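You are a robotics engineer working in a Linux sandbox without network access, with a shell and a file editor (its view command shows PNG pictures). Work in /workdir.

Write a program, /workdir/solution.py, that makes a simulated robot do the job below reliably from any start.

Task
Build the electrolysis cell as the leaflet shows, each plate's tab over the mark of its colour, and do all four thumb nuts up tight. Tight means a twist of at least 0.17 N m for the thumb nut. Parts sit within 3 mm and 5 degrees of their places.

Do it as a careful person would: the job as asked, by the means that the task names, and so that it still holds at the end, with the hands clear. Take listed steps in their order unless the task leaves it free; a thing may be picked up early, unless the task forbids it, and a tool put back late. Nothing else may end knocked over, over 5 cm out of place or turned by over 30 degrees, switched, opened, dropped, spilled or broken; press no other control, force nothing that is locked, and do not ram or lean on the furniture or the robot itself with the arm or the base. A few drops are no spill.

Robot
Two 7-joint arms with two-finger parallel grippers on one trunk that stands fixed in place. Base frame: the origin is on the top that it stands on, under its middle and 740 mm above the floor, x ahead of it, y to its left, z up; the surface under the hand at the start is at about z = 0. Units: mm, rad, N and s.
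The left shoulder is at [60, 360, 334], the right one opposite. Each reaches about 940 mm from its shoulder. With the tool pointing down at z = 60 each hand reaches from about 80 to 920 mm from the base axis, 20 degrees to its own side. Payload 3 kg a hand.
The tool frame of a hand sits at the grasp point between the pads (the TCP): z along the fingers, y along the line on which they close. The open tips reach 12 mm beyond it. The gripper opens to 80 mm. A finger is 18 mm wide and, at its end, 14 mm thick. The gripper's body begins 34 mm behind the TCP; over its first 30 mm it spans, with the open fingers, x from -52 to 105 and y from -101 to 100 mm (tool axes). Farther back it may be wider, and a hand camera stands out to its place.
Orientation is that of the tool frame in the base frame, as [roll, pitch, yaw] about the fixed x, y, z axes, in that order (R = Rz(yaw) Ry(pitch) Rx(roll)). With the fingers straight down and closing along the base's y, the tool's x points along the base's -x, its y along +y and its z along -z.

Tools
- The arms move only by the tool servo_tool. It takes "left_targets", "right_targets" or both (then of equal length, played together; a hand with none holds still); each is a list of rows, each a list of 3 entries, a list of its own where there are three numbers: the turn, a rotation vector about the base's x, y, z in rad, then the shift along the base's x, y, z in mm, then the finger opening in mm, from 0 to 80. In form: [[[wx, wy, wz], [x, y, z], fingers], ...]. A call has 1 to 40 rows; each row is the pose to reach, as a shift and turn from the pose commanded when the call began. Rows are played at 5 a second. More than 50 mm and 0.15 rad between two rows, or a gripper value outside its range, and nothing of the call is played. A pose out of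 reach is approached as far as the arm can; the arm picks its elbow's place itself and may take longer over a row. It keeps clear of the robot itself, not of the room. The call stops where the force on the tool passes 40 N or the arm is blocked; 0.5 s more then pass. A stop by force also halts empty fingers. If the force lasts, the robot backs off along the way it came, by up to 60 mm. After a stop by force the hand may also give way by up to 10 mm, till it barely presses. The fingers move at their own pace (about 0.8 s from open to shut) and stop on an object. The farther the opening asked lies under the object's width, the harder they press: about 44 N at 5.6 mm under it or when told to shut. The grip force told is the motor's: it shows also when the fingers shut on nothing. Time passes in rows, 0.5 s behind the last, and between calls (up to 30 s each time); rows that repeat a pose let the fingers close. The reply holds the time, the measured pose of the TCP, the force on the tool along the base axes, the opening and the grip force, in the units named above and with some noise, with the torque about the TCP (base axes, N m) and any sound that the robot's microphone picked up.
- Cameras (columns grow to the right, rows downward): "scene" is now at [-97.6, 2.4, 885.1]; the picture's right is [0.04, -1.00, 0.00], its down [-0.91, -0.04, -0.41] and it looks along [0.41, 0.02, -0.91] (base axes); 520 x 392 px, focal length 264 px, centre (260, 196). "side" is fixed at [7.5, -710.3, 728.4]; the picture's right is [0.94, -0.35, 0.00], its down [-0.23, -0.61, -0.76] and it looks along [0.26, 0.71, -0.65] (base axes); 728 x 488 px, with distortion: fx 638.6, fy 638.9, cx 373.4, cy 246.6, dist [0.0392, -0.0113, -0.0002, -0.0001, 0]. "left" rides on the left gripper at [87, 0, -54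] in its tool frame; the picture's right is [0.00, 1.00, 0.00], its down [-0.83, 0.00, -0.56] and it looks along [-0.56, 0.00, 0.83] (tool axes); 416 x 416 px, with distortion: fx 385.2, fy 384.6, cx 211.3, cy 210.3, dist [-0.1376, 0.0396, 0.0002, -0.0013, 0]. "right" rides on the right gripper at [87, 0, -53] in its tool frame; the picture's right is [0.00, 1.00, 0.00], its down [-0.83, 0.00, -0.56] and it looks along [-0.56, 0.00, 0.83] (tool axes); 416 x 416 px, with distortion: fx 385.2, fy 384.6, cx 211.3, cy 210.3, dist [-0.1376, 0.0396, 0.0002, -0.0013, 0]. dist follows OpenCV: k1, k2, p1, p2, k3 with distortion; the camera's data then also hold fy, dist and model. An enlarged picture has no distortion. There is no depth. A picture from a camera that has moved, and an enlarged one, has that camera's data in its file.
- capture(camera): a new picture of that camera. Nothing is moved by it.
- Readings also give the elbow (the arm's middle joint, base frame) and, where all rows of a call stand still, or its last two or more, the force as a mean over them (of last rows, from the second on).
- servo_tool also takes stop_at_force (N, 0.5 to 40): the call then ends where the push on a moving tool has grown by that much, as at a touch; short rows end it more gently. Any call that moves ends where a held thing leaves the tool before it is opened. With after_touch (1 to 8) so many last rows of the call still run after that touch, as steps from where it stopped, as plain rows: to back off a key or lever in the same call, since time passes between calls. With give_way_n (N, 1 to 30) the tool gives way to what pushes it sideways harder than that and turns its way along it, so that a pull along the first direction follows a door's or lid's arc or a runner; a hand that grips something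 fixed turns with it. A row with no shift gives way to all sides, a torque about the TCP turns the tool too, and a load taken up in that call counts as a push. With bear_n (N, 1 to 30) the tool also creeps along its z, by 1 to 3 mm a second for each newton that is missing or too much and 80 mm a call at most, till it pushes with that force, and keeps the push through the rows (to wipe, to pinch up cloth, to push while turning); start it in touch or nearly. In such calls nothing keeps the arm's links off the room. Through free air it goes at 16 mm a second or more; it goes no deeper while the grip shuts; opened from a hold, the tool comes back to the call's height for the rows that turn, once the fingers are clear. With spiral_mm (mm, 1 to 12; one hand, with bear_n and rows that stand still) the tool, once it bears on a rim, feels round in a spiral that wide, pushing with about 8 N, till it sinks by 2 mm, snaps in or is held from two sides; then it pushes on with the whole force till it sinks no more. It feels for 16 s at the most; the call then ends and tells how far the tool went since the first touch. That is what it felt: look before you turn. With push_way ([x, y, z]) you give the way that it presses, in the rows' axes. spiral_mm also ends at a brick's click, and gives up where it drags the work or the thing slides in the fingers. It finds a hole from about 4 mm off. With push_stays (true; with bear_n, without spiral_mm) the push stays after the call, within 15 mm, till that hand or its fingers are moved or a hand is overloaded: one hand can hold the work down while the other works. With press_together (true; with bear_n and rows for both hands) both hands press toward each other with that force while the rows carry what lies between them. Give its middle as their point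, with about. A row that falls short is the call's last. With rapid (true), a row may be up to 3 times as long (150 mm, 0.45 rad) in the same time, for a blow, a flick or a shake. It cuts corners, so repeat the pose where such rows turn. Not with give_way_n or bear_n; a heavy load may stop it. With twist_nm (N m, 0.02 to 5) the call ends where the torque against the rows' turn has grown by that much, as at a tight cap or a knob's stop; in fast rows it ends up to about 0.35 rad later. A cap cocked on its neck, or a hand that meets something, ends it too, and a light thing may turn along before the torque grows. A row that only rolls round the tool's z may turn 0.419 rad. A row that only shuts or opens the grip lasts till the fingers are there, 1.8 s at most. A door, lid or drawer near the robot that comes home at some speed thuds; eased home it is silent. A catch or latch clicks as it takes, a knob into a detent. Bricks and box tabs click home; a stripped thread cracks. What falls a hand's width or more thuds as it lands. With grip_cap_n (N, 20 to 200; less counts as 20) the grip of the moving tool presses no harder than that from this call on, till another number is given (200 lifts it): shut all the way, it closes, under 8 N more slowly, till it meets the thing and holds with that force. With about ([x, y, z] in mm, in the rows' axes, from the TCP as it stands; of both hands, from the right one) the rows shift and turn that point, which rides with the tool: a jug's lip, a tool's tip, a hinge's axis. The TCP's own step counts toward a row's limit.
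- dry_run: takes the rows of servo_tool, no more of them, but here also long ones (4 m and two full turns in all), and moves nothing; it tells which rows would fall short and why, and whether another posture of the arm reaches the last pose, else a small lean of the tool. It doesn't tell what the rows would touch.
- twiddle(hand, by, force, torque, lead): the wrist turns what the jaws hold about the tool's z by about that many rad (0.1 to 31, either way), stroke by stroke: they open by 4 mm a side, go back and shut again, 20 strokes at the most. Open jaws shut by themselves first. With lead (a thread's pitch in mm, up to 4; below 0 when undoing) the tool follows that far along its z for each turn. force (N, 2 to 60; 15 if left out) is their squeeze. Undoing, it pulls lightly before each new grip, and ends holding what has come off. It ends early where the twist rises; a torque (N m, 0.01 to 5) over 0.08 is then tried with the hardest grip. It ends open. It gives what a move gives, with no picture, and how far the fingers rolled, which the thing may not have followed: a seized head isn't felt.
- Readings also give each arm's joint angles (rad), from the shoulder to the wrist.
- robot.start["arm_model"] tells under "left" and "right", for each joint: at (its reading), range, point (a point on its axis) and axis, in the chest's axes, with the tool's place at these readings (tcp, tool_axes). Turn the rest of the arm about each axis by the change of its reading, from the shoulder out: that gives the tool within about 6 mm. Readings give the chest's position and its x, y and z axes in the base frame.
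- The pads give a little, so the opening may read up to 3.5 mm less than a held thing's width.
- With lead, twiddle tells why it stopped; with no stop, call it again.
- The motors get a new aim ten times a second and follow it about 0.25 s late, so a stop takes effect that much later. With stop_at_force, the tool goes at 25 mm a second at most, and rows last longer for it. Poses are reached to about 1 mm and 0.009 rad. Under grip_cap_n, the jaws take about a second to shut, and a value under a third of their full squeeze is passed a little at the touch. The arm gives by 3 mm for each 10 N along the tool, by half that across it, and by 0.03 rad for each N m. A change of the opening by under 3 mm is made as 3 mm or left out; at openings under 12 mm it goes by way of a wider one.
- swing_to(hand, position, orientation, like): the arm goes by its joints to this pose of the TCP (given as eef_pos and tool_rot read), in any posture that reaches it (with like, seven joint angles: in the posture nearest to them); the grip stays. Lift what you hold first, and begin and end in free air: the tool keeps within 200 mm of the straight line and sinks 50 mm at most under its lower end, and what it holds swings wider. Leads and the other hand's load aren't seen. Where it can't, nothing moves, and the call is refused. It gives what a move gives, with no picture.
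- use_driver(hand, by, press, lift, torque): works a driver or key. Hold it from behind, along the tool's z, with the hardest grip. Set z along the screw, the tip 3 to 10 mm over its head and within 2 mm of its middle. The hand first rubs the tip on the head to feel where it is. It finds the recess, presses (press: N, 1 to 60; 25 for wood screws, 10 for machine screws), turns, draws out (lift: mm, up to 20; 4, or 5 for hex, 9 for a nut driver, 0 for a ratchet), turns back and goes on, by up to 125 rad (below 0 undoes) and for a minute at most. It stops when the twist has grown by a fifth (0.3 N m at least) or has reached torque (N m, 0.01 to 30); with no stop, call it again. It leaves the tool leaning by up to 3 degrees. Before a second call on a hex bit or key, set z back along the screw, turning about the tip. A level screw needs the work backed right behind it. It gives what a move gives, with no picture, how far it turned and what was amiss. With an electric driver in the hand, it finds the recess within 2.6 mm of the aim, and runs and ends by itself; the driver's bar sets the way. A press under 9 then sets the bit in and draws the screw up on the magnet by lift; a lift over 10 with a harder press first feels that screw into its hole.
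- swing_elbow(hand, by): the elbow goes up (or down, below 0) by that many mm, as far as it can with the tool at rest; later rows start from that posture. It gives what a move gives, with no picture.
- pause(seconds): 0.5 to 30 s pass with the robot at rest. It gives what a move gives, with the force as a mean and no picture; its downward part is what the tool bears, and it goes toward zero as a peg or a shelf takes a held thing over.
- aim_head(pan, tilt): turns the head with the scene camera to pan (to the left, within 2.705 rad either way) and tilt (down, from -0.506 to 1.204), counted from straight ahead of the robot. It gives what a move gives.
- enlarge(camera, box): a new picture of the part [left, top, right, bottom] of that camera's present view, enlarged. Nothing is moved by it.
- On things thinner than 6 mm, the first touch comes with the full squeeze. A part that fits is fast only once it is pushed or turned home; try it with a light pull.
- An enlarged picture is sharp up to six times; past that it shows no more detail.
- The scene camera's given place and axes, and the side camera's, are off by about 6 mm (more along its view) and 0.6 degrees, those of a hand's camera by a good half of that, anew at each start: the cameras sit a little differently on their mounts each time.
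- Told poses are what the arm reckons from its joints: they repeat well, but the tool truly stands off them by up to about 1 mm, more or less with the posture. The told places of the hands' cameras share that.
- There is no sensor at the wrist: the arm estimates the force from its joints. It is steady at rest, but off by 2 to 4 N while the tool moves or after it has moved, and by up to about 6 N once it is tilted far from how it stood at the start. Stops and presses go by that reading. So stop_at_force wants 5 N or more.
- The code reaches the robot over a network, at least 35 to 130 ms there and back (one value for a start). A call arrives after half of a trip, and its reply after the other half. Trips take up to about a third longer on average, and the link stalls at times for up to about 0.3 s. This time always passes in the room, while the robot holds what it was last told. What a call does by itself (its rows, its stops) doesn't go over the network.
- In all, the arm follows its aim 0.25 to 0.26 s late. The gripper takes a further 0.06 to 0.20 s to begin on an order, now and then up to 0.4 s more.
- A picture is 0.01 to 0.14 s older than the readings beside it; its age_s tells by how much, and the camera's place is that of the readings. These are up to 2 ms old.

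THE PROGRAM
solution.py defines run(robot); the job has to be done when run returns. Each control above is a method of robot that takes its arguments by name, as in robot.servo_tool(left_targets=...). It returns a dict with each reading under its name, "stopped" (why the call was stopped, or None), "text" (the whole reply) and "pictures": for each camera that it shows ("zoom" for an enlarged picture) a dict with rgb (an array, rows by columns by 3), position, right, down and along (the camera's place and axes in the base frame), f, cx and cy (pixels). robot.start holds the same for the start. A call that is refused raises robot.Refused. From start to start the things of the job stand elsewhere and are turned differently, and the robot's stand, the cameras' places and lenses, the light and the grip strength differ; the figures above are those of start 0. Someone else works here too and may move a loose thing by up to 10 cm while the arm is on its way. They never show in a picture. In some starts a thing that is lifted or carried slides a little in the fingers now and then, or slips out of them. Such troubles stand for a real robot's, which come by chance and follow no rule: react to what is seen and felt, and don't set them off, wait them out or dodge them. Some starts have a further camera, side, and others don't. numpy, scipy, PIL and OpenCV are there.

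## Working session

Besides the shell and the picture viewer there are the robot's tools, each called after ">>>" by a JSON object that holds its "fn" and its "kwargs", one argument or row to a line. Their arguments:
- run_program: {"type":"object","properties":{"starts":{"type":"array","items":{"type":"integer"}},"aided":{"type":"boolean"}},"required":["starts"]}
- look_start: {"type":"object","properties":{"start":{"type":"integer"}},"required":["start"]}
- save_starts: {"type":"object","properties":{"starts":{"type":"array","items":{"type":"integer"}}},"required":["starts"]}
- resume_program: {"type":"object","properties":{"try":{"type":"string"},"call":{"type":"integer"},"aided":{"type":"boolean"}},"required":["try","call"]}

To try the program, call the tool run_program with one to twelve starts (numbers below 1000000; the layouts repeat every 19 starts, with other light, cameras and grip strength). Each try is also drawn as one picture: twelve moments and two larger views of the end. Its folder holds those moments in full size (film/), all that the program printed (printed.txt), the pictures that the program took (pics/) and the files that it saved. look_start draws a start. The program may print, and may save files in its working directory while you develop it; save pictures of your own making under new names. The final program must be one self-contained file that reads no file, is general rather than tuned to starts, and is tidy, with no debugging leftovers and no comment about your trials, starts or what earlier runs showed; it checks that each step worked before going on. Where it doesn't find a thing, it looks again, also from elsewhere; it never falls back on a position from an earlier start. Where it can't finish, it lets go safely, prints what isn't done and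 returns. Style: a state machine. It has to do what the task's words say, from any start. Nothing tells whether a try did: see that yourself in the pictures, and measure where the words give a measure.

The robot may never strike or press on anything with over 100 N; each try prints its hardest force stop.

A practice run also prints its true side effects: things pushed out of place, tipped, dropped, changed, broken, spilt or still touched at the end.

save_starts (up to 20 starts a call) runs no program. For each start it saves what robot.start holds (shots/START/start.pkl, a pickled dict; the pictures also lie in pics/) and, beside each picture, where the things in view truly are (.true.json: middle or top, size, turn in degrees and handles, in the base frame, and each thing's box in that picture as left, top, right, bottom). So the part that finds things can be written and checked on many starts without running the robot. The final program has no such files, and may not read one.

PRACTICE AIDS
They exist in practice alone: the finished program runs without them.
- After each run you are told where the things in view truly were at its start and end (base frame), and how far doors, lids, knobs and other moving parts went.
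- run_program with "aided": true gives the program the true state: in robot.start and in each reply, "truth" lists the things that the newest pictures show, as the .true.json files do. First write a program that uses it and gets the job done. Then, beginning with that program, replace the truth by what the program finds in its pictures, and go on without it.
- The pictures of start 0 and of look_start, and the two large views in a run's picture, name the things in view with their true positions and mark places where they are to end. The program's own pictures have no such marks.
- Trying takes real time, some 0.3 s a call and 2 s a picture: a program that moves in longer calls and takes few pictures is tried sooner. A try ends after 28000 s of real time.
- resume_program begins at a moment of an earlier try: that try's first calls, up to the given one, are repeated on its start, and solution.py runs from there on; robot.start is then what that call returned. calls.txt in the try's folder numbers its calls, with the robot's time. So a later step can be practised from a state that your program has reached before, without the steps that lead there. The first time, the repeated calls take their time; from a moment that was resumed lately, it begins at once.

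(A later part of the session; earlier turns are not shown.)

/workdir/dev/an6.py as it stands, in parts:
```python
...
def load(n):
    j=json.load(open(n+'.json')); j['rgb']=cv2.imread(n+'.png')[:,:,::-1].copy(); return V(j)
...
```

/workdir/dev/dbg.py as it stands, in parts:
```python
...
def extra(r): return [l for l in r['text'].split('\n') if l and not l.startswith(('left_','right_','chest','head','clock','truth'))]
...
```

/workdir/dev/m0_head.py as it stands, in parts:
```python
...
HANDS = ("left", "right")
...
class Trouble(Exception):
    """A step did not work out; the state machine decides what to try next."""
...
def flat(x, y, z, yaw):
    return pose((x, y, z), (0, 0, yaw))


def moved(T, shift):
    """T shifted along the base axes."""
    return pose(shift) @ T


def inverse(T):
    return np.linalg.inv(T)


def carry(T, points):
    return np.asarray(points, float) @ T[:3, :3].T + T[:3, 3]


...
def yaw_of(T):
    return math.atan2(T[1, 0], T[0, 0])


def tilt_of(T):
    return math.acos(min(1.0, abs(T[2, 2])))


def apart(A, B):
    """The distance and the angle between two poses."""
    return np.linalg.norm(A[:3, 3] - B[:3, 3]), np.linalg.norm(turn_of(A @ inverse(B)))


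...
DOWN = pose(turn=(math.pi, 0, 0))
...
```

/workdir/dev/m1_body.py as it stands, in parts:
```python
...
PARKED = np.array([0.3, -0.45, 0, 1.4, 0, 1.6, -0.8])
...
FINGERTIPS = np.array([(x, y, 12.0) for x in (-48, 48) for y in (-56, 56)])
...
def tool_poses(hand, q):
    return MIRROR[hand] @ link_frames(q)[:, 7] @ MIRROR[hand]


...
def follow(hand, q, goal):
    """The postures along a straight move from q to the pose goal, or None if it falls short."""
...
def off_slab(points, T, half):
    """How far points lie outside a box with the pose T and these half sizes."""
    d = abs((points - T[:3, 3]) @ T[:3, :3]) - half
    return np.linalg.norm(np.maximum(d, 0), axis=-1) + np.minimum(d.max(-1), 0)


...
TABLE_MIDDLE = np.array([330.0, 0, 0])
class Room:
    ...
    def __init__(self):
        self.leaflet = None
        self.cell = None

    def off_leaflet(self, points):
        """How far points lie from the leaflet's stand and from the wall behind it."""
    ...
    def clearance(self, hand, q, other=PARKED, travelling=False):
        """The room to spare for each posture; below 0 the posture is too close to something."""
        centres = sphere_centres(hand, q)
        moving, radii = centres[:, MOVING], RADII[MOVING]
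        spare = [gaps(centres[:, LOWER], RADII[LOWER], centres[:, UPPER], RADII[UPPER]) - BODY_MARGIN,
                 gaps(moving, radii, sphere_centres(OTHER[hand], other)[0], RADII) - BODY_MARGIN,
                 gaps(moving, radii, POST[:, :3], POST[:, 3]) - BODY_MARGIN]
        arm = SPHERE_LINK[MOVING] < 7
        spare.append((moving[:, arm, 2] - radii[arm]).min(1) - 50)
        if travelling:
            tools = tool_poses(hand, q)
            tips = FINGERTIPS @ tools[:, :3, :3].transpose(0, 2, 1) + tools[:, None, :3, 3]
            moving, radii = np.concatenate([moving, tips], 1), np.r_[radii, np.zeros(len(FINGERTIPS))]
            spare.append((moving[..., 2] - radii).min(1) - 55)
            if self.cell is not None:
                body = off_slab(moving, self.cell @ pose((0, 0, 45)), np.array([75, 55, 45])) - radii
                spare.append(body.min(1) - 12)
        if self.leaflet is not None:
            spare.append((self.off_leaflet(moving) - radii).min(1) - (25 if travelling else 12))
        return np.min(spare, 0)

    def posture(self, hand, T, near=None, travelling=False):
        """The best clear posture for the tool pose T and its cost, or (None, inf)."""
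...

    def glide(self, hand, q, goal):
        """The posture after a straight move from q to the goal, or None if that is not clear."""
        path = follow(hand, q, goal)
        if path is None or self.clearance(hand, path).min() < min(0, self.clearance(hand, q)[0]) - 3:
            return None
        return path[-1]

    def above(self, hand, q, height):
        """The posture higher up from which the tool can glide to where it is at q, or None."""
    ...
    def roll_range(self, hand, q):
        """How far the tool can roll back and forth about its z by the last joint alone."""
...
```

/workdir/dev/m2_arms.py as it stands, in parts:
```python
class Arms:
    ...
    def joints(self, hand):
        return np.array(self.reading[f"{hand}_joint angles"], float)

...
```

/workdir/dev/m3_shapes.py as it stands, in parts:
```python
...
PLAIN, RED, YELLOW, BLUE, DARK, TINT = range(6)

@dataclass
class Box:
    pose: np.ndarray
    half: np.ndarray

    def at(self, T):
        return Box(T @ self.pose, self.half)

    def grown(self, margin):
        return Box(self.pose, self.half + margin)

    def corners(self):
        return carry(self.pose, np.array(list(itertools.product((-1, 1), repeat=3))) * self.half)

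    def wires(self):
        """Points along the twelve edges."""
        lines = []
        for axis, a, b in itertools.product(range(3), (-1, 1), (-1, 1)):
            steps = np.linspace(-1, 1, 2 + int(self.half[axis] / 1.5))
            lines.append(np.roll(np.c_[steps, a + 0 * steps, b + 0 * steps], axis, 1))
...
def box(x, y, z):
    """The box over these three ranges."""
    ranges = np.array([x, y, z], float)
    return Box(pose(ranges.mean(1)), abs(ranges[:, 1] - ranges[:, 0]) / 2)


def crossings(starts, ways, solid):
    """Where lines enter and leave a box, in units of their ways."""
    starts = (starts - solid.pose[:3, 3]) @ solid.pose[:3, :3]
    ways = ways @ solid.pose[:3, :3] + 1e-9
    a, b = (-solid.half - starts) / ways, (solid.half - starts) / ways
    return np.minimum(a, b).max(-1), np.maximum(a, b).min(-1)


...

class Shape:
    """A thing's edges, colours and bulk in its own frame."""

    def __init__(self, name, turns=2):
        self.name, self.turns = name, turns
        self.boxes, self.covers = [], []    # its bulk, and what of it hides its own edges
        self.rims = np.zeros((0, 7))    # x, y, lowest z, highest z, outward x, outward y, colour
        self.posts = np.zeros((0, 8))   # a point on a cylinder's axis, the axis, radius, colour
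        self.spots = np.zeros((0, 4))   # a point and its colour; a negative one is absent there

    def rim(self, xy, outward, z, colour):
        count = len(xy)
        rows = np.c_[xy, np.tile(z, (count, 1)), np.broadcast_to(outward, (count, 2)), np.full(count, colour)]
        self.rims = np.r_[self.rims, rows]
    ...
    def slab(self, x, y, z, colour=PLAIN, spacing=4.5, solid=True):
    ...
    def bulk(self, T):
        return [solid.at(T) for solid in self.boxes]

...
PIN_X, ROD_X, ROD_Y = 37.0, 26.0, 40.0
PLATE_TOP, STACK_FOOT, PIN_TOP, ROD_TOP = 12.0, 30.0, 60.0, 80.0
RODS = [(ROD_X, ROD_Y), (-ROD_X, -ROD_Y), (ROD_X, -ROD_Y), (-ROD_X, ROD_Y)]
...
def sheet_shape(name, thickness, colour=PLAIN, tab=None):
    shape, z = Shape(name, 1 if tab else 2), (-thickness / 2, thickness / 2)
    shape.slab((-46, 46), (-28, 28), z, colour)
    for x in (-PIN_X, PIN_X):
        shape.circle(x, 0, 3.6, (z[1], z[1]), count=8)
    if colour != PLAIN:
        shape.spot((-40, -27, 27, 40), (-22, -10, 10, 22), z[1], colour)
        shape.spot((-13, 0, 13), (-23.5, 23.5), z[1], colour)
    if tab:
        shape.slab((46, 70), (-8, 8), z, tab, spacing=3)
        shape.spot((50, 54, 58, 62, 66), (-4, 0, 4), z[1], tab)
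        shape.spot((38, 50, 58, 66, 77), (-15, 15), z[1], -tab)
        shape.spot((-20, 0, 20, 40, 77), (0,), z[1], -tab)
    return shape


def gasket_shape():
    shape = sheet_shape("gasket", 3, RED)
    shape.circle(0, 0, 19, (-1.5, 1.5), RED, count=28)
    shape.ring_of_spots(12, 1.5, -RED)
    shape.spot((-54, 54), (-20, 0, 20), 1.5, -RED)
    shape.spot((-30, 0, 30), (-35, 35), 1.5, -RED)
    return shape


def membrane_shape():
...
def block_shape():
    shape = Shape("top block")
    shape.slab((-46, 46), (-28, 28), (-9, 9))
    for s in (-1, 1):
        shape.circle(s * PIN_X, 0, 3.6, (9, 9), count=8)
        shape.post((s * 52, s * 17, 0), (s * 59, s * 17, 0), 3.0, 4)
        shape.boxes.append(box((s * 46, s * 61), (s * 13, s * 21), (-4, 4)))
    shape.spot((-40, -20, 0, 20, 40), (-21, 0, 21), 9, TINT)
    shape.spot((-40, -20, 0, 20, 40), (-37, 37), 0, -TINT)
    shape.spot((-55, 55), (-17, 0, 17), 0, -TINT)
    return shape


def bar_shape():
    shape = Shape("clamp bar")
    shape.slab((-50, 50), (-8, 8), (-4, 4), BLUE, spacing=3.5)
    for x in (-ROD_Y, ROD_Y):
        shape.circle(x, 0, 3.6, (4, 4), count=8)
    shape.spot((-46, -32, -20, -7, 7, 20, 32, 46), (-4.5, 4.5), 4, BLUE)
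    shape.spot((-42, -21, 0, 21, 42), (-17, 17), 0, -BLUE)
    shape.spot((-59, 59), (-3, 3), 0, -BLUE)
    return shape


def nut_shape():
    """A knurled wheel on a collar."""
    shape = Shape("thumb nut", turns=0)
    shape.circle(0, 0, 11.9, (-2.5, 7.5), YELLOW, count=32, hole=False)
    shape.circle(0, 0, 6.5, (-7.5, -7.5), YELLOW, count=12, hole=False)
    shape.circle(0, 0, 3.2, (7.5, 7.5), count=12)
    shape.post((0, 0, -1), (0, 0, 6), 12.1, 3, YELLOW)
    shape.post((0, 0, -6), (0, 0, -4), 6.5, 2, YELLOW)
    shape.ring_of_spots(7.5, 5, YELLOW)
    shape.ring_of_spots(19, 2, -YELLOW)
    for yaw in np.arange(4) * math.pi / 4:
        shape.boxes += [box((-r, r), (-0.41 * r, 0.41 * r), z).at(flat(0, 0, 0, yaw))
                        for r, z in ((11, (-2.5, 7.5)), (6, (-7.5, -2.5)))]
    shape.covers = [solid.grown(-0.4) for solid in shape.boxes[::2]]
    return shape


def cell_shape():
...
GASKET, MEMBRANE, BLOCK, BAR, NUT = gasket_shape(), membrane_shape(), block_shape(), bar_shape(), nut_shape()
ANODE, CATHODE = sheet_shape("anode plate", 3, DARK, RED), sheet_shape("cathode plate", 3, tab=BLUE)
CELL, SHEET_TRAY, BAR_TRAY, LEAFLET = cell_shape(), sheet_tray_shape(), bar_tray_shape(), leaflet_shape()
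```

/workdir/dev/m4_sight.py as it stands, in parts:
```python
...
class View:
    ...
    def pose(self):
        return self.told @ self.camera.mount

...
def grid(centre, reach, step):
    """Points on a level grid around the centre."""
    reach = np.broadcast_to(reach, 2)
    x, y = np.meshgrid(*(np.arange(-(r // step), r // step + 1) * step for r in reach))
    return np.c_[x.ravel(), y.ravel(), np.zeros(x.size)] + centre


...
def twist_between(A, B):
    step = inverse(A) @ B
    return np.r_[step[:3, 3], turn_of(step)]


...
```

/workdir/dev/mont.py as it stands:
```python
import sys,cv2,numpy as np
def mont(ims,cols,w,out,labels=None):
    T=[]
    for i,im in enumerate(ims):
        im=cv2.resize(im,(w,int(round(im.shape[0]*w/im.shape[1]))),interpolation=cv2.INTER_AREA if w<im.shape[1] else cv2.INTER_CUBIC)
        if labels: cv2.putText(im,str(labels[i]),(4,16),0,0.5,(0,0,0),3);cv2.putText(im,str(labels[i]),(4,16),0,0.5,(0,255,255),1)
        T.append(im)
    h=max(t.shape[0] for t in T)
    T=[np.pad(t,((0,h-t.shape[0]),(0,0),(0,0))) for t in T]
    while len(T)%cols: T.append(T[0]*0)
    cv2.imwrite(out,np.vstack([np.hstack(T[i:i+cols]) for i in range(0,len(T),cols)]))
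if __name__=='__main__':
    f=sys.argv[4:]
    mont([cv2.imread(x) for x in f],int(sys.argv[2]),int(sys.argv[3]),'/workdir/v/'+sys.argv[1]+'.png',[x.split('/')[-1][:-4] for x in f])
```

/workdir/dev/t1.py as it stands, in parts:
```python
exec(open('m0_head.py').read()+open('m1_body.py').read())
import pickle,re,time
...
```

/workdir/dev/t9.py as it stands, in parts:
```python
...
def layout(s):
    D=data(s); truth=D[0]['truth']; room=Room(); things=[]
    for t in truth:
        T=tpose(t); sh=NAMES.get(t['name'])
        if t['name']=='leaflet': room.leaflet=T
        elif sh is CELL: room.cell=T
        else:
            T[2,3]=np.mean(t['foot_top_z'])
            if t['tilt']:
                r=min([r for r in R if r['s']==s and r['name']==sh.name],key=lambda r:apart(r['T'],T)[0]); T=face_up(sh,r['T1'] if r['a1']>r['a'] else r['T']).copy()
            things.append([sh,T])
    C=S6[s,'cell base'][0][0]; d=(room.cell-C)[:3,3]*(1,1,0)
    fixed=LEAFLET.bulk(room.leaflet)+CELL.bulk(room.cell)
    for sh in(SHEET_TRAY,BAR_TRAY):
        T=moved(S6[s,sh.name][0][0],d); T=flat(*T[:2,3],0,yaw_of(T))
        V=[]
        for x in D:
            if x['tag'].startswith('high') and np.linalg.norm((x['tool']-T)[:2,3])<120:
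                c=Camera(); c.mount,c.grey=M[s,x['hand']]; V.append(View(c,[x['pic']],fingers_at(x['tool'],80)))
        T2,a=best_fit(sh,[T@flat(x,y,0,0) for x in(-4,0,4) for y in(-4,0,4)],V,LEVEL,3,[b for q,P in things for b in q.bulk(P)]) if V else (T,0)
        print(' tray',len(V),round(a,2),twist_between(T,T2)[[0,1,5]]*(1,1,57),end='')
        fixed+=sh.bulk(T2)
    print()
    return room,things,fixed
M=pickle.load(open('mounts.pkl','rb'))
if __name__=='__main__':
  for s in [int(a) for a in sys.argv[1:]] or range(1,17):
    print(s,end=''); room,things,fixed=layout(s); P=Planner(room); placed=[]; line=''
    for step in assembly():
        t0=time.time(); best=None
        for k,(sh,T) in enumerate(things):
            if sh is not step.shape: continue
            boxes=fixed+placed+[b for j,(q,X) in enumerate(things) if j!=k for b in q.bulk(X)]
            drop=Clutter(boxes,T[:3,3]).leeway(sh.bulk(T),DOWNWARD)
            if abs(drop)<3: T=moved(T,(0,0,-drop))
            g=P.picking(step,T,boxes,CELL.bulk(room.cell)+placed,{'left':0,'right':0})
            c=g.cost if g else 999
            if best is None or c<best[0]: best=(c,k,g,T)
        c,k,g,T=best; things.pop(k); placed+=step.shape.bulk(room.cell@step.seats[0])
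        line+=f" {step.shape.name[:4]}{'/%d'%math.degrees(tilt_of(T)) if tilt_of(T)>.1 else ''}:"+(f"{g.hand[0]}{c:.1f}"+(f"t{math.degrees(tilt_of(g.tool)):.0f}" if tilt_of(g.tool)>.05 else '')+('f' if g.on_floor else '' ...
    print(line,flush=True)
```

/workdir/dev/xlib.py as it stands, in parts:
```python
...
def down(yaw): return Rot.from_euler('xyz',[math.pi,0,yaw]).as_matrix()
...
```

```bash
cd /workdir/dev; python3 - <<'E'
s=open('m3_shapes.py').read()
s=s.replace('''class Shape:
    """A thing's edges, colours and bulk in its own frame."""

    def __init__(self, name, turns=2):
        self.name, self.turns = name, turns
''','''@dataclass
class Hold:
    """A portion of a part that the fingers can close on along its y."""
    solid: Box
    bite: float                 # how far the fingertips reach past its top
    offsets: tuple = (0,)       # the places along its x
    cost: float = 0.0


ALONG_THE_SIDES = (0, -8, 8, -17, 17, -27, 27)


class Shape:
    """A thing's edges, colours, bulk and holds in its own frame."""

    def __init__(self, name, turns=2, squeeze=30):
        self.name, self.turns, self.squeeze = name, turns, squeeze
        self.holds = []
''')
s=s.replace('''    shape, z = Shape(name, 1 if tab else 2), (-thickness / 2, thickness / 2)
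    shape.slab((-46, 46), (-28, 28), z, colour)
''','''    shape, z = Shape(name, 1 if tab else 2, squeeze=20), (-thickness / 2, thickness / 2)
    shape.slab((-46, 46), (-28, 28), z, colour)
    shape.holds.append(Hold(shape.boxes[0], 10, ALONG_THE_SIDES))
''')
s=s.replace('''    shape.spot((-30, 0, 30), (-35, 35), 1.5, -RED)
''','''    shape.spot((-30, 0, 30), (-35, 35), 1.5, -RED)
    wall = box((-9, 9), (17, 46), (-1.5, 1.5))      # between its window and its end
    shape.holds += [Hold(wall.at(flat(0, 0, 0, s * math.pi / 2)), 6.5, cost=1.5) for s in (-1, 1)]
''')
s=s.replace('''    shape.slab((-46, 46), (-28, 28), (-9, 9))
''','''    shape.slab((-46, 46), (-28, 28), (-9, 9))
    shape.holds.append(Hold(shape.boxes[0], 16, ALONG_THE_SIDES))
''')
s=s.replace('''    shape.slab((-50, 50), (-8, 8), (-4, 4), BLUE, spacing=3.5)
''','''    shape.slab((-50, 50), (-8, 8), (-4, 4), BLUE, spacing=3.5)
    faces = box((-50, 50), (-4, 4), (-8, 8)).at(pose(turn=(math.pi / 2, 0, 0)))
    shape.holds += [Hold(shape.boxes[0], 7, ALONG_THE_SIDES), Hold(faces, 5, cost=1.0)]
''')
s=s.replace('''    shape.covers = [solid.grown(-0.4) for solid in shape.boxes[::2]]
''','''    shape.covers = [solid.grown(-0.4) for solid in shape.boxes[::2]]
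    across = box((-5, 5), (-12, 12), (-2.5, 7.5))
    shape.holds = [Hold(across.at(flat(0, 0, 0, n * math.pi / 12)), 12.5) for n in range(12)]
''')
open('m3_shapes.py','w').write(s)

s=open('m1_body.py').read()
s=s.replace('''        self.leaflet = None
        self.cell = None
''','''        self.leaflet = None
        self.cell = None
        self.load = np.zeros((0, 3))    # the corners of a carried part, in the tool's frame
''')
s=s.replace('''            tips = FINGERTIPS @ tools[:, :3, :3].transpose(0, 2, 1) + tools[:, None, :3, 3]
            moving, radii = np.concatenate([moving, tips], 1), np.r_[radii, np.zeros(len(FINGERTIPS))]
''','''            tips = np.r_[FINGERTIPS, self.load] @ tools[:, :3, :3].transpose(0, 2, 1) + tools[:, None, :3, 3]
            moving, radii = np.concatenate([moving, tips], 1), np.r_[radii, np.zeros(tips.shape[1])]
''')
s=s.replace('''    def glide(self, hand, q, goal):
        """The posture after a straight move from q to the goal, or None if that is not clear."""
        path = follow(hand, q, goal)
        if path is None or self.clearance(hand, path).min() < min(0, self.clearance(hand, q)[0]) - 3:
            return None
        return path[-1]
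''','''    def glide(self, hand, q, goal, travelling=False):
        """The posture after a straight move from q to the goal, or None if that is not clear."""
        path = follow(hand, q, goal)
        if path is None:
            return None
        spare = self.clearance(hand, np.r_[[q], path], travelling=travelling)
        return path[-1] if spare.min() > min(0, spare[0]) - 3 else None
''')
open('m1_body.py','w').write(s)
E
cat > m5_plan.py <<'E'


# ---------------------------------------------------------------- planning grips

TIP = 12.0              # how far the fingertips reach beyond the TCP
TIP_GAP = 0.7           # what they keep free of a surface below them
LOW_LOOK, HOVER, HIGH_LOOK = 45.0, 25.0, 65.0
RELEASE = 8.0           # how far the fingers open to let a part go
DETOUR = 9.0            # the cost of setting a part down and taking it anew
DOWNWARD = np.array([0, 0, -1.0])
TABLE = box((-300, 1000), (-1000, 1000), (-50, 0))
NUT_HELD = DOWN @ pose((0, 0, -7))


def gripper(tool, closed, opened):
    """The room that the gripper takes, with a margin, while the fingers go between two openings."""
    boxes = [box((-34, 34), (-103, 103), (-100, -31.5)), box((-54, 107), (-52, 52), (-100, -31.5))]
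    for side in (-1, 1):
        for x, thickness, z in ((10.5, 15, (-7, TIP + TIP_GAP)), (12, 22, (-20, -7)), (12, 29, (-32, -20))):
            boxes.append(box((-x, x), (side * (closed / 2 - 1), side * (opened / 2 + thickness)), z))
    return [solid.at(tool) for solid in boxes]


def corners_of(boxes):
    return np.concatenate([solid.corners() for solid in boxes])


def first_hit(points, way, boxes):
    """How far the points can go along the way before one of them enters a box."""
    nearest = math.inf
    for solid in boxes:
        enter, leave = crossings(points, way, solid)
        nearest = enter[enter < leave].min(initial=nearest)
    return nearest


class Clutter:
    """The things around a place."""

    def __init__(self, boxes, place, radius=170.0):
        self.boxes = [TABLE] + [b for b in boxes if off_slab(np.asarray(place), b.pose, b.half) < radius]
        points = np.concatenate([np.zeros((0, 3))] + [b.wires() for b in self.boxes[1:]])
        self.points = points[np.linalg.norm((points - place)[:, :2], axis=1) < radius]

    def leeway(self, boxes, way=DOWNWARD):
        """How far the boxes can go along the way; below 0 they have gone too far already."""
        return min(first_hit(corners_of(boxes), way, self.boxes), first_hit(self.points, -way, boxes))


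@dataclass
class Step:
    """A part of the cell and its seats in the cell's frame, which differ only by the part's symmetry."""
    shape: Shape
    seats: list
    guide_top: float    # the top of the pins or rods that it goes on
    highest: float      # how far above its seat they guide it well enough to let it go


def assembly():
    """The steps of the leaflet."""
    steps, foot = [], STACK_FOOT
    for shape, yaws in ((GASKET, (0, 1)), (ANODE, (1,)), (MEMBRANE, (0, 1)), (CATHODE, (0,)),
                        (GASKET, (0, 1)), (BLOCK, (0, 1))):
        half = shape.boxes[0].half[2]
        steps.append(Step(shape, [flat(0, 0, foot + half, yaw * math.pi) for yaw in yaws], PIN_TOP, PIN_TOP - 5 - foot))
        foot += 2 * half
    for x in (ROD_X, -ROD_X):
        steps.append(Step(BAR, [flat(x, 0, foot + 4, yaw * math.pi / 2) for yaw in (1, -1)], ROD_TOP, 9))
    for x, y in RODS:
        steps.append(Step(NUT, [flat(x, y, foot + 15.5, yaw * math.pi / 6) for yaw in range(12)], ROD_TOP, 1))
    return steps


def tidied(shape, T):
    """The same pose by the part's symmetry: face up, or for a nut with its y level."""
    if shape is NUT:
        return T @ flat(0, 0, 0, math.atan2(T[2, 1], T[2, 0]))
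    return T @ DOWN if T[2, 2] < 0 else T


@dataclass
class Reach:
    """A pose of a hand's tool, the way in which the tool comes to it, and the posture above it."""
    hand: str
    tool: np.ndarray
    cost: float
    way: np.ndarray
    width: float            # of the part between the fingers
    opening: float          # of the fingers around it
    on_floor: bool = False
    high: np.ndarray = None

    def back(self, distance):
        return moved(self.tool, -distance * self.way)


class Planner:
    """Chooses how parts are taken, put on the cell and set down."""

    def __init__(self, room, joints):
        self.room, self.joints = room, joints
        self.failed = []

    def cheapest(self, options, distance, extra=None):
        """The option that costs least with its posture, of those that the tool can draw back from."""
        best = None
        for option in sorted(options, key=lambda entry: entry.cost):
            limit = best.cost - 0.25 if best else math.inf
            if option.cost >= limit:
                break
            q, cost = self.room.posture(option.hand, option.tool, self.joints(option.hand))
            cost += option.cost + 2.5 * sum(self.alike(option, other) for other in self.failed)
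            if extra and cost < limit:
                cost += extra(option, q)
            if cost >= limit:
                continue
            low = self.room.glide(option.hand, q, option.back(distance))
            high = None if low is None else self.room.above(option.hand, low, HIGH_LOOK)
            if high is not None:
                best = replace(option, cost=cost, high=high)
        return best

    @staticmethod
    def alike(a, b):
        distance, angle = apart(a.tool, b.tool)
        return a.hand == b.hand and distance < 22 and angle < 0.3

    def placing(self, step, hand, held, width, clutter):
        """How the hand, with the part at held in its frame, puts it on the cell; None if it can't."""
        if held[2, 2] > (-0.994 if step.shape is NUT else -0.85):
            return None
        if step.shape is NUT:
            held = pose(held[:3, 3]) @ DOWN
        options = []
        for seat in step.seats:
            tool = self.room.cell @ seat @ inverse(held)
            lift = max(0, -clutter.leeway(gripper(tool, width, width + RELEASE)))
            if lift <= step.highest:
                options.append(Reach(hand, moved(tool, (0, 0, lift)), 0.04 * lift, DOWNWARD, width, width + RELEASE))

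        def turning(option, q):
            back, forth = self.room.roll_range(hand, q)
            return math.inf if forth < 1.2 else 0.6 * max(0, 3.6 - forth)

        return self.cheapest(options, HOVER, turning if step.shape is NUT else None)

    def grips(self, shape, T, clutter, slanted):
        """The grips with which the fingers can close on the part at T: square ones or slanted ones."""
        for hold in shape.holds:
            solid = hold.solid.at(T)
            along, closing, normal = solid.pose[:3, :3].T
            if abs(closing[2]) > (0.25 if shape is NUT else 0.75) or (slanted and hold.cost):
                continue
            closings = [closing]
            if slanted:
                closings = [pose(turn=skew * normal + roll * along)[:3, :3] @ closing
                            for skew in (0, -0.22, 0.22, -0.44, 0.44) for roll in (0, -0.16, 0.16) if skew or roll]
            elif abs(closing[2]) > 0.03 and shape is not NUT:
                closings.append(closing * (1, 1, 0) / math.hypot(*closing[:2]))
            wires = solid.wires()
            for line, sign in itertools.product(closings, (1, -1)):
                side = np.cross(sign * line, DOWNWARD) / math.hypot(*line[:2])
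                plumb = np.c_[side, sign * line, np.cross(side, sign * line)]
                up = T[:3, 2] @ plumb
                square = np.clip(math.atan2(-up[0], -up[2]), -0.8, 0.8)
                pitches = [p for p in np.arange(-3, 4) * 0.2 if abs(p - square) > 0.05] + [square]
                for pitch, offset in itertools.product(pitches, hold.offsets):
                    tool = pose(solid.pose[:3, 3] + offset * along)
                    tool[:3, :3] = plumb @ pose(turn=(0, pitch, 0))[:3, :3]
                    askew = math.acos(np.clip(-tool[:3, 2] @ T[:3, 2], -1, 1)) + math.acos(min(1, line @ closing))
                    cost = hold.cost + 0.04 * abs(offset) + tilt_of(tool) + 3 * askew
                    yield from self.closing_on(wires, hold.bite, Reach("", tool, cost, plumb[:, 2], 0, 0), clutter)

    @staticmethod
    def closing_on(wires, bite, grip, clutter):
        """Centres the tool on a hold and lowers it as far as is good or the clutter lets it."""
        points = carry(inverse(grip.tool), wires)
        points = points[abs(points[:, 0]) < 8]
        low, high = points[:, 1].min(), points[:, 1].max()
        tops = [points[abs(points[:, 1] - y) < 0.9, 2].min() for y in (low, high)]
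        bite = min(bite, max(4, bite - abs(tops[0] - tops[1]) / 2))
        tool = grip.tool @ pose((0, (low + high) / 2, max(tops) + bite - TIP))
        for play in (5, 2.5):
            opening = high - low + 2 * play
            short = max(0, -clutter.leeway(gripper(tool, high - low, opening), grip.way))
            if bite - short > 1.5 and opening < 79:
                cost = grip.cost + 0.15 * min(short, 8) + 1.5 / (bite - short) + 0.3 * (5 - play)
                yield Reach("", moved(tool, -short * grip.way), cost, grip.way, high - low, opening, bite - short < 4)
            if not short:
                break

    def picking(self, step, T, boxes, cell_clutter, like=None):
        """The best grip on the part at T, or the best one near an earlier plan; None if there is none."""
        onward = {}

        def placing_cost(option, q):
            held = inverse(option.tool) @ T
            if step.shape is NUT and held[2, 2] < -0.994:
                held = NUT_HELD
            key = (option.hand, *np.round(held[:3, 3] / 4), *np.round(held[:3, :3].ravel() * 12))
            if key not in onward:
                placing = self.placing(step, option.hand, held, option.width, cell_clutter)
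                onward[key] = min(placing.cost, DETOUR - 1) if placing else DETOUR
            return onward[key]

        clutter = Clutter(boxes, T[:3, 3])
        for slanted in (False, True):
            options = [replace(grip, hand=hand) for grip in self.grips(step.shape, T, clutter, slanted) for hand in HANDS]
            best = self.cheapest([o for o in options if like is None or self.alike(o, like)], LOW_LOOK, placing_cost)
            if best:
                return best
        return None

    @staticmethod
    def release_pose(shape, held, width):
        """The tool's pose over a flat top at the origin that lets the part go as level and low as can be."""
        up = (DOWN @ held)[:3, 2]
        lean, axis = math.acos(np.clip(up[2], -1, 1)), np.array([up[1], -up[0], 0]) / (math.hypot(*up[:2]) + 1e-9)
        choices = []
        for angle in np.minimum(lean, np.arange(7) * 0.15):
            tool = pose(turn=angle * axis) @ DOWN
            tool = moved(tool, -(tool @ held)[:3, 3])
            part, fingers = (corners_of(boxes)[:, 2].min()
                             for boxes in (shape.bulk(tool @ held), gripper(tool, width, width + RELEASE)))
            fall = max(0, part - fingers)
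            choices.append((0.1 * fall + (fall / 14) ** 4 - 3 * angle, moved(tool, (0, 0, fall - part))))
        return min(choices, key=lambda choice: choice[0])[1]

    def setting_down(self, step, hand, held, width, boxes, cell_clutter):
        """How to lay the held part on a free spot where it is easy to take, and how it will lie there."""
        shape = step.shape
        release = self.release_pose(shape, held, width)
        outline = corners_of(shape.boxes)
        half = abs(outline).max(0)
        level = flat(0, 0, half[2], yaw_of(release @ held))
        footprint = box((-half[0] - 12, half[0] + 12), (-half[1] - 24, half[1] + 24), (-half[2], half[2]))
        spots = grid((400, 0, 0), (210, 560), 35)
        here = tool_poses(hand, self.joints(hand))[0, :3, 3]
        spots = spots[np.argsort(np.linalg.norm(spots - here, axis=1) + np.linalg.norm(spots - TABLE_MIDDLE, axis=1))]
        for spot in spots:
            clutter, options = Clutter(boxes, spot), []
            for yaw in np.arange(8) * math.tau / 8:
                place = flat(*spot, yaw)
                room_taken = footprint.at(place @ level)
                floor = -clutter.leeway([room_taken])
                even = all(first_hit(corner[None], DOWNWARD, clutter.boxes) + floor < 0.5
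                           for corner in room_taken.corners()[::2]) and floor < 6
                tool = moved(place @ release, (0, 0, floor))
                if even and clutter.leeway(gripper(tool, width, width + RELEASE)) > -0.5:
                    options.append(Reach(hand, tool, 0.0, DOWNWARD, width, width + RELEASE))
            option = self.cheapest(options, LOW_LOOK)
            if option:
                lying = option.tool @ inverse(release) @ level
                again = self.picking(step, lying, boxes, cell_clutter)
                if again and again.cost < DETOUR:
                    return option, lying
        raise Trouble(f"there is no free spot to set the {shape.name} down")
E
python3 - <<'E'
s=open('/workdir/dev/t9.py').read()
a=s.index("if __name__")
s=s[:a].replace("face_up","tidied").replace("fixed=LEAFLET.bulk(room.leaflet)","fixed=[b.grown(3) for b in LEAFLET.bulk(room.leaflet)]")+'''if __name__=='__main__':
  for s in [int(a) for a in sys.argv[1:]] or range(1,17):
    print(s,end=''); room,things,fixed=layout(s); P=Planner(room,lambda h:PARKED); placed=[]; line=''
    for step in assembly():
        t0=time.time(); best=None; cc=Clutter(CELL.bulk(room.cell)+placed+fixed[:1],room.cell[:3,3])
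        for k,(sh,T) in enumerate(things):
            if sh is not step.shape: continue
            boxes=fixed+placed+[b for j,(q,X) in enumerate(things) if j!=k for b in q.bulk(X)]
            for bx in ([b for b in fixed if b.half[0]>70 and b.half[1]<140],boxes):
                drop=Clutter(bx,T[:3,3]).leeway(sh.bulk(T))
                if (drop<2.5 if bx is not boxes else abs(drop)<3): T=moved(T,(0,0,-drop)); break
            g=P.picking(step,T,boxes,cc)
            c=g.cost if g else 999
            if best is None or c<best[0]: best=(c,k,g,T,boxes)
        c,k,g,T,boxes=best; things.pop(k); placed+=step.shape.bulk(room.cell@step.seats[0])
        if c>4 or g.on_floor or tilt_of(T)>.1 or (g.width<40 and step.shape is GASKET):
          line+=f" {step.shape.name[:4]}{'/%d'%math.degrees(tilt_of(T)) if tilt_of(T)>.1 else ''}:"+(f"{g.hand[0]}{c:.1f}w{g.width:.0f}"+(f"t{math.degrees(tilt_of(g.tool)):.0f}" if tilt_of(g.tool)>.05 else '')+('f' if g.on_floor else '') if g else f'NONE{T[:3,3].round()}')+f"({time.time()-t0:.0f}s)"
        if g and P.placing(step,g.hand,inverse(g.tool)@T,g.width,cc) is None:
            t0=time.time(); P.joints=lambda h:g.high if h==g.hand else PARKED
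            o,L=P.setting_down(step,g.hand,inverse(g.tool)@T,g.width,boxes,cc); P.joints=lambda h:PARKED
            line+=f"->{L[:3,3].round()}t{math.degrees(tilt_of(o.tool)):.0f}({time.time()-t0:.0f}s)"
    print(line,flush=True)
'''
s=s.replace("print(' tray',len(V),round(a,2),twist_between(T,T2)[[0,1,5]]*(1,1,57),end='')","pass").replace("    print()\n","")
open('/workdir/dev/t9.py','w').write(s)
E
(python3 t9.py 1 2 3 4 5 6 7 8 > /tmp/a.txt 2>&1 &) ; python3 t9.py 9 10 11 12 13 14 15 16 > /tmp/b.txt 2>&1; sleep 25; cat /tmp/a.txt /tmp/b.txt
```

```text
1 gask/21:r3.6w29t21(1s) top :l5.1w56t23(0s) clam/9:l1.8w16t9(1s) thum:NONE[ 611. -273.    8.](5s)
2 gask:r3.2w29(2s) memb:l2.8w56f(0s) gask/17:l14.2w54f(1s)->[435.  70.   2.]t0(1s) thum:r4.7w24(1s)
3 gask/14:l3.5w56t12(4s) memb:l2.8w56f(0s) cath:r3.4w56f(1s) gask/26:r3.7w29t26(1s) top :NONE[ 154. -234.    9.](8s)
4 memb:l2.8w56f(0s) cath/27:r13.6w51f(1s)->[225. -70.   2.]t0(2s) gask/21:l3.6w29t21(1s) top :r5.0w56t11(1s) clam/8:l1.5w16t8(1s)
5 gask:l3.4w29(1s) cath:r8.1w56t23f(1s) gask:r5.4w29t11(0s) thum/19:r1.8w24t20(3s) thum:r11.8w24t11(2s)->[365. -35.   7.]t11(1s) thum:l12.7w24t23(2s)->[330. -35.   7.]t23(2s)
6 gask:r3.2w29(1s) gask:l3.0w29(0s)
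7 cath:r4.6w56t11(1s) gask:r5.2w29t11(0s) clam/10:l1.6w16t10(1s) thum:r3.7w24f(3s)
8 gask/13:l2.9w56t9(2s) memb/18:l3.4w56t17f(1s) cath:r3.4w56f(1s) thum:l11.4w24t23(1s)->[330.  -0.   7.]t23(2s)
9 gask:r3.3w29(2s) memb:l5.9w56t11f(1s) gask:l5.4w56t23(1s) top :l5.5w56t23(1s)
10 gask:r3.2w29(1s) gask:l3.1w29(1s) top :l15.3w56t34(0s)->[ 295. -105.    9.]t34(1s) clam/8:l1.5w16t9(0s)
11 gask/22:l3.9w29t23(2s) memb:l2.6w56f(0s) gask/17:r12.9w54f(1s)->[400. -35.   2.]t0(2s) thum:NONE[ 587. -276.    8.](6s)
12 gask:r3.1w29(1s) clam/9:l1.7w16t10(1s)
13 memb/23:l12.5w53f(1s)->[330.  35.   2.]t0(1s) thum:l3.8w24f(2s) thum:l10.5w24t11(1s)->[330.  -0.   7.]t11(1s)
14 gask/17:r3.5w29t18(2s) memb:l2.6w56f(0s) gask/22:l3.4w29t23(1s) clam/12:l3.3w16t23(1s)
15 memb/17:l4.8w56t17f(1s) gask/21:l3.3w29t22(1s) top :l4.2w56(1s) thum/46:l13.1w24t11(0s)->[ 295. -175.    8.]t26(3s)
16 memb:l2.8w56f(0s) gask/18:r4.8w29t18(2s)
```

```bash
cd /workdir; python3 - <<'E'
import cv2,glob,numpy as np,json,pickle
ims=[]
for s in range(19):
    f=glob.glob(f'shots/{s}/pics/*side.png')
    if not f: continue
    st=pickle.load(open(f'shots/{s}/start.pkl','rb')); S=st['pictures']['side']
    d=np.array(st['right_eef_pos'])+(0,0,70)-S['position']; u=S['cx']+S['f']*d@S['right']/(d@S['along']); v=S['cy']+S['f']*d@S['down']/(d@S['along'])
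    im=np.pad(S['rgb'][:,:,::-1],((200,200),(200,200),(0,0)))[int(v)+200-130:int(v)+200+130,int(u)+200-130:int(u)+200+130]
    ims.append(cv2.resize(im,(620,620),interpolation=cv2.INTER_CUBIC)); print(s,st['right_eef_pos'],np.round(S['position']))
cv2.imwrite('v/a.png',np.hstack(ims[:3]))
E
ls runs/008_start0/pics | head -30; ls runs/008_start0/film
```

```text
0 [468.0, -347.3, 250.0] [   8. -710.  728.]
1 [487.2, -274.2, 271.1] [  60. -781.  660.]
2 [411.9, -388.6, 353.3] [  47. -669.  804.]
3 [595.5, -304.5, 286.1] [ 437. -753.  686.]
4 [658.7, -121.3, 335.8] [ 519. -918.  932.]
5 [547.8, -336.9, 280.7] [ 311. -769.  647.]
6 [507.7, -433.0, 338.7] [378. 648. 851.]
7 [580.6, -300.5, 317.3] [ 546. -713. 1185.]
8 [554.3, -382.1, 339.2] [ 362. -705.  815.]
000_left.json
000_left.png
000_right.json
000_right.png
000_scene.json
000_scene.png
000_side.json
000_side.png
00_0s.png
01_0s.png
02_0s.png
03_7s.png
04_7s.png
05_7s.png
06_7s.png
07_7s.png
08_7s.png
09_8s.png
10_8s.png
11_8s.pngTraceback (most recent call last):
  File "<stdin>", line 9, in <module>
cv2.error: OpenCV(4.12.0) /io/opencv/modules/imgproc/src/resize.cpp:4208: error: (-215:Assertion failed) !ssize.empty() in function 'resize'
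```

View /workdir/v/a.png

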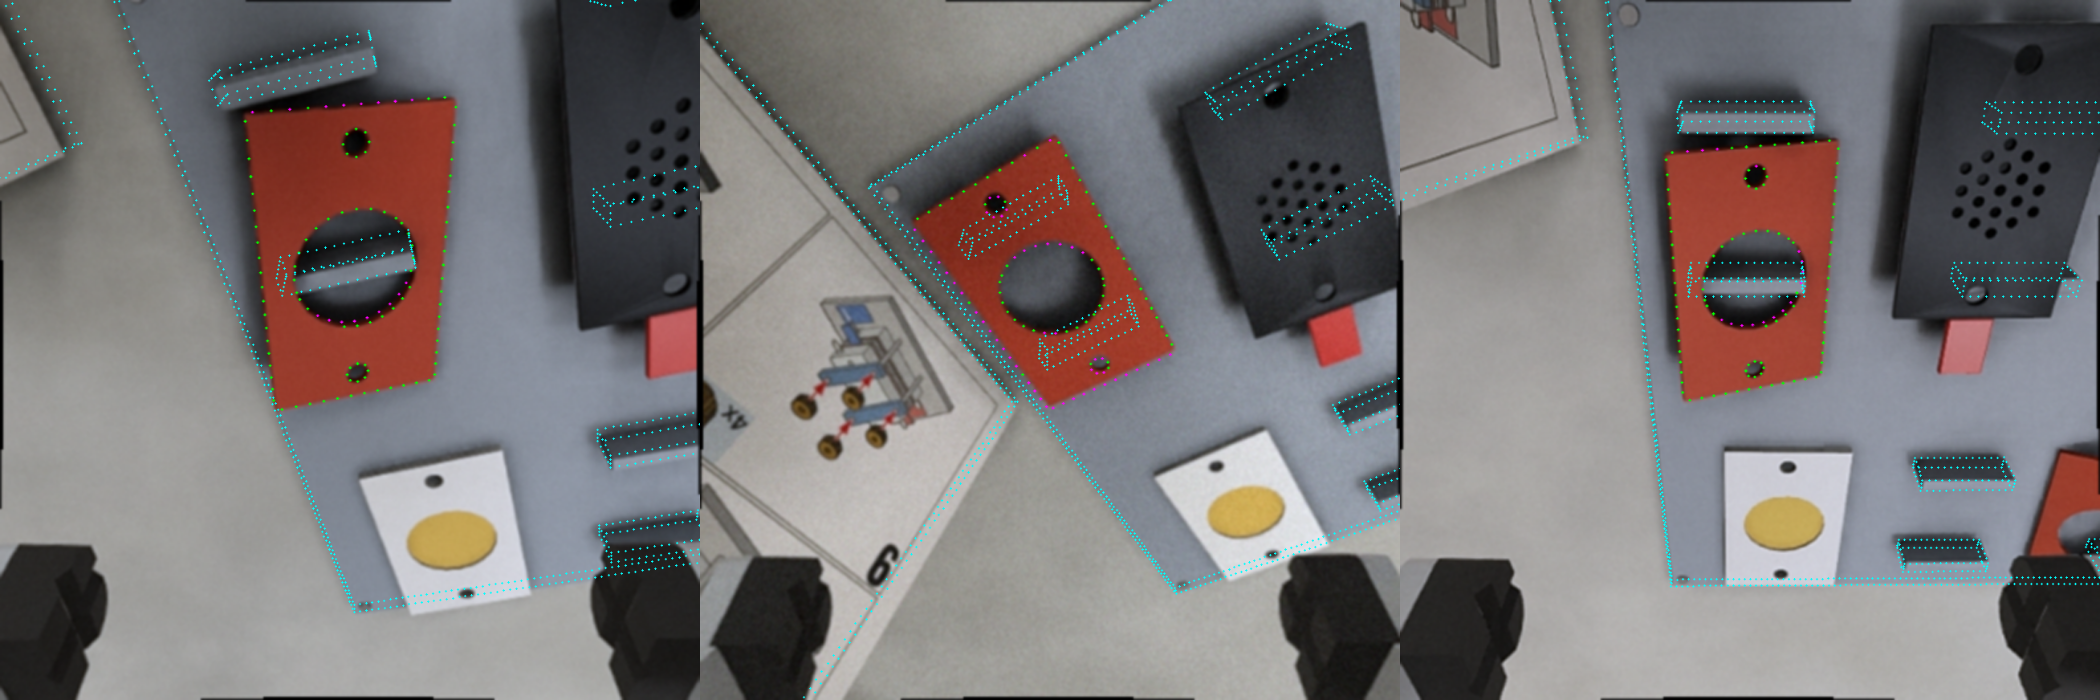

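```bash
cd /workdir; python3 - <<'E'
import cv2,glob,numpy as np,json,pickle
ims=[]
for s in (0,1,3,5):
    st=pickle.load(open(f'shots/{s}/start.pkl','rb')); S=st['pictures']['side']
    d=np.array(st['right_eef_pos'])+(0,0,70)-S['position']; u=S['cx']+S['f']*d@S['right']/(d@S['along']); v=S['cy']+S['f']*d@S['down']/(d@S['along'])
    im=np.pad(S['rgb'][:,:,::-1],((400,400),(400,400),(0,0)))[int(v)+400-130:int(v)+400+130,int(u)+400-130:int(u)+400+130]
    ims.append(cv2.resize(im,(480,480),interpolation=cv2.INTER_CUBIC)); print(s,st['right_eef_pos'],np.round(S['position']),st['right_tool_rot'])
cv2.imwrite('v/a.png',np.hstack(ims))
E
```

```text
0 [468.0, -347.3, 250.0] [   8. -710.  728.] [3.141, 0.002, 3.141]
1 [487.2, -274.2, 271.1] [  60. -781.  660.] [-3.142, 0.0, 3.141]
3 [595.5, -304.5, 286.1] [ 437. -753.  686.] [3.141, 0.0, -3.141]
5 [547.8, -336.9, 280.7] [ 311. -769.  647.] [3.141, -0.002, -3.141]
```

View /workdir/v/a.png

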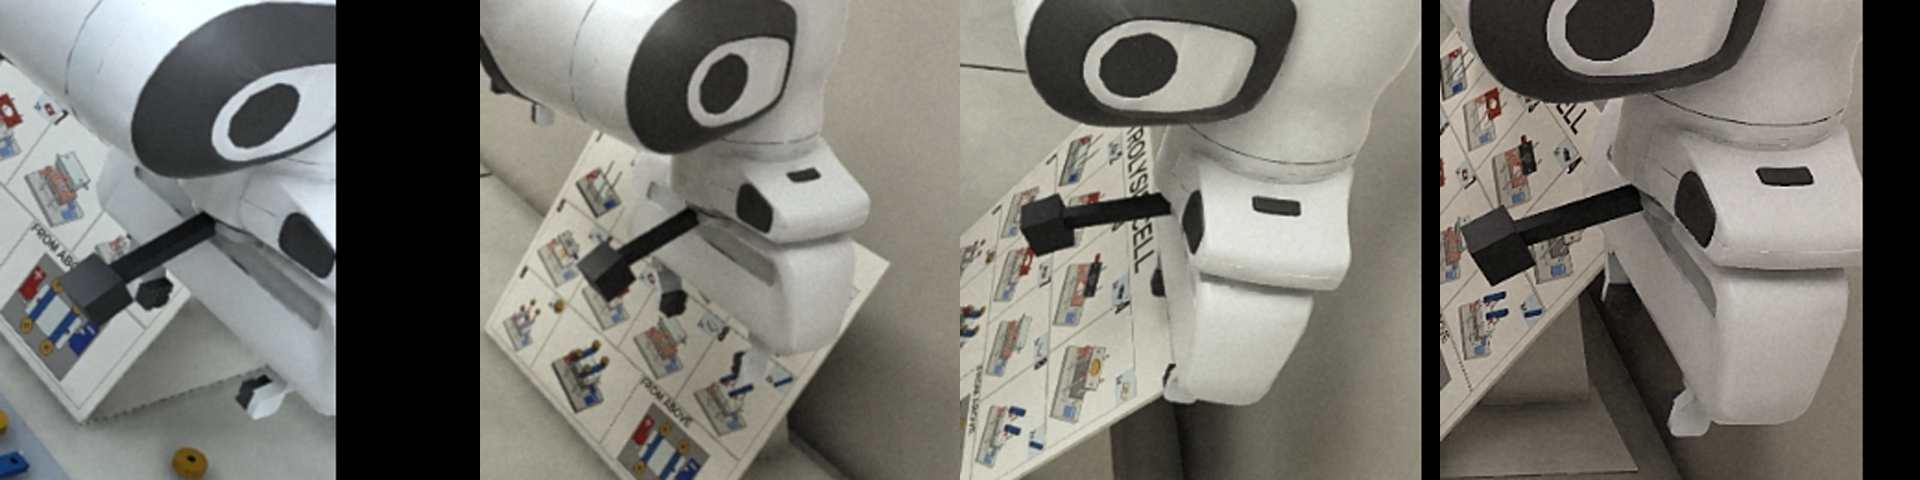

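```bash
cd /workdir; ls runs/016_start6/film runs/016_start6; python3 dev/mont.py a 3 660 runs/016_start6/film/0[2-7]*.png
```

```text
runs/016_start6:
calls.txt
data.pkl
film
film.png
pics
printed.txt
solution.py

runs/016_start6/film:
00_0s.png
01_12s.png
02_25s.png
03_41s.png
04_59s.png
05_70s.png
06_90s.png
07_103s.png
08_128s.png
09_153s.png
10_174s.png
11_203s.png
```

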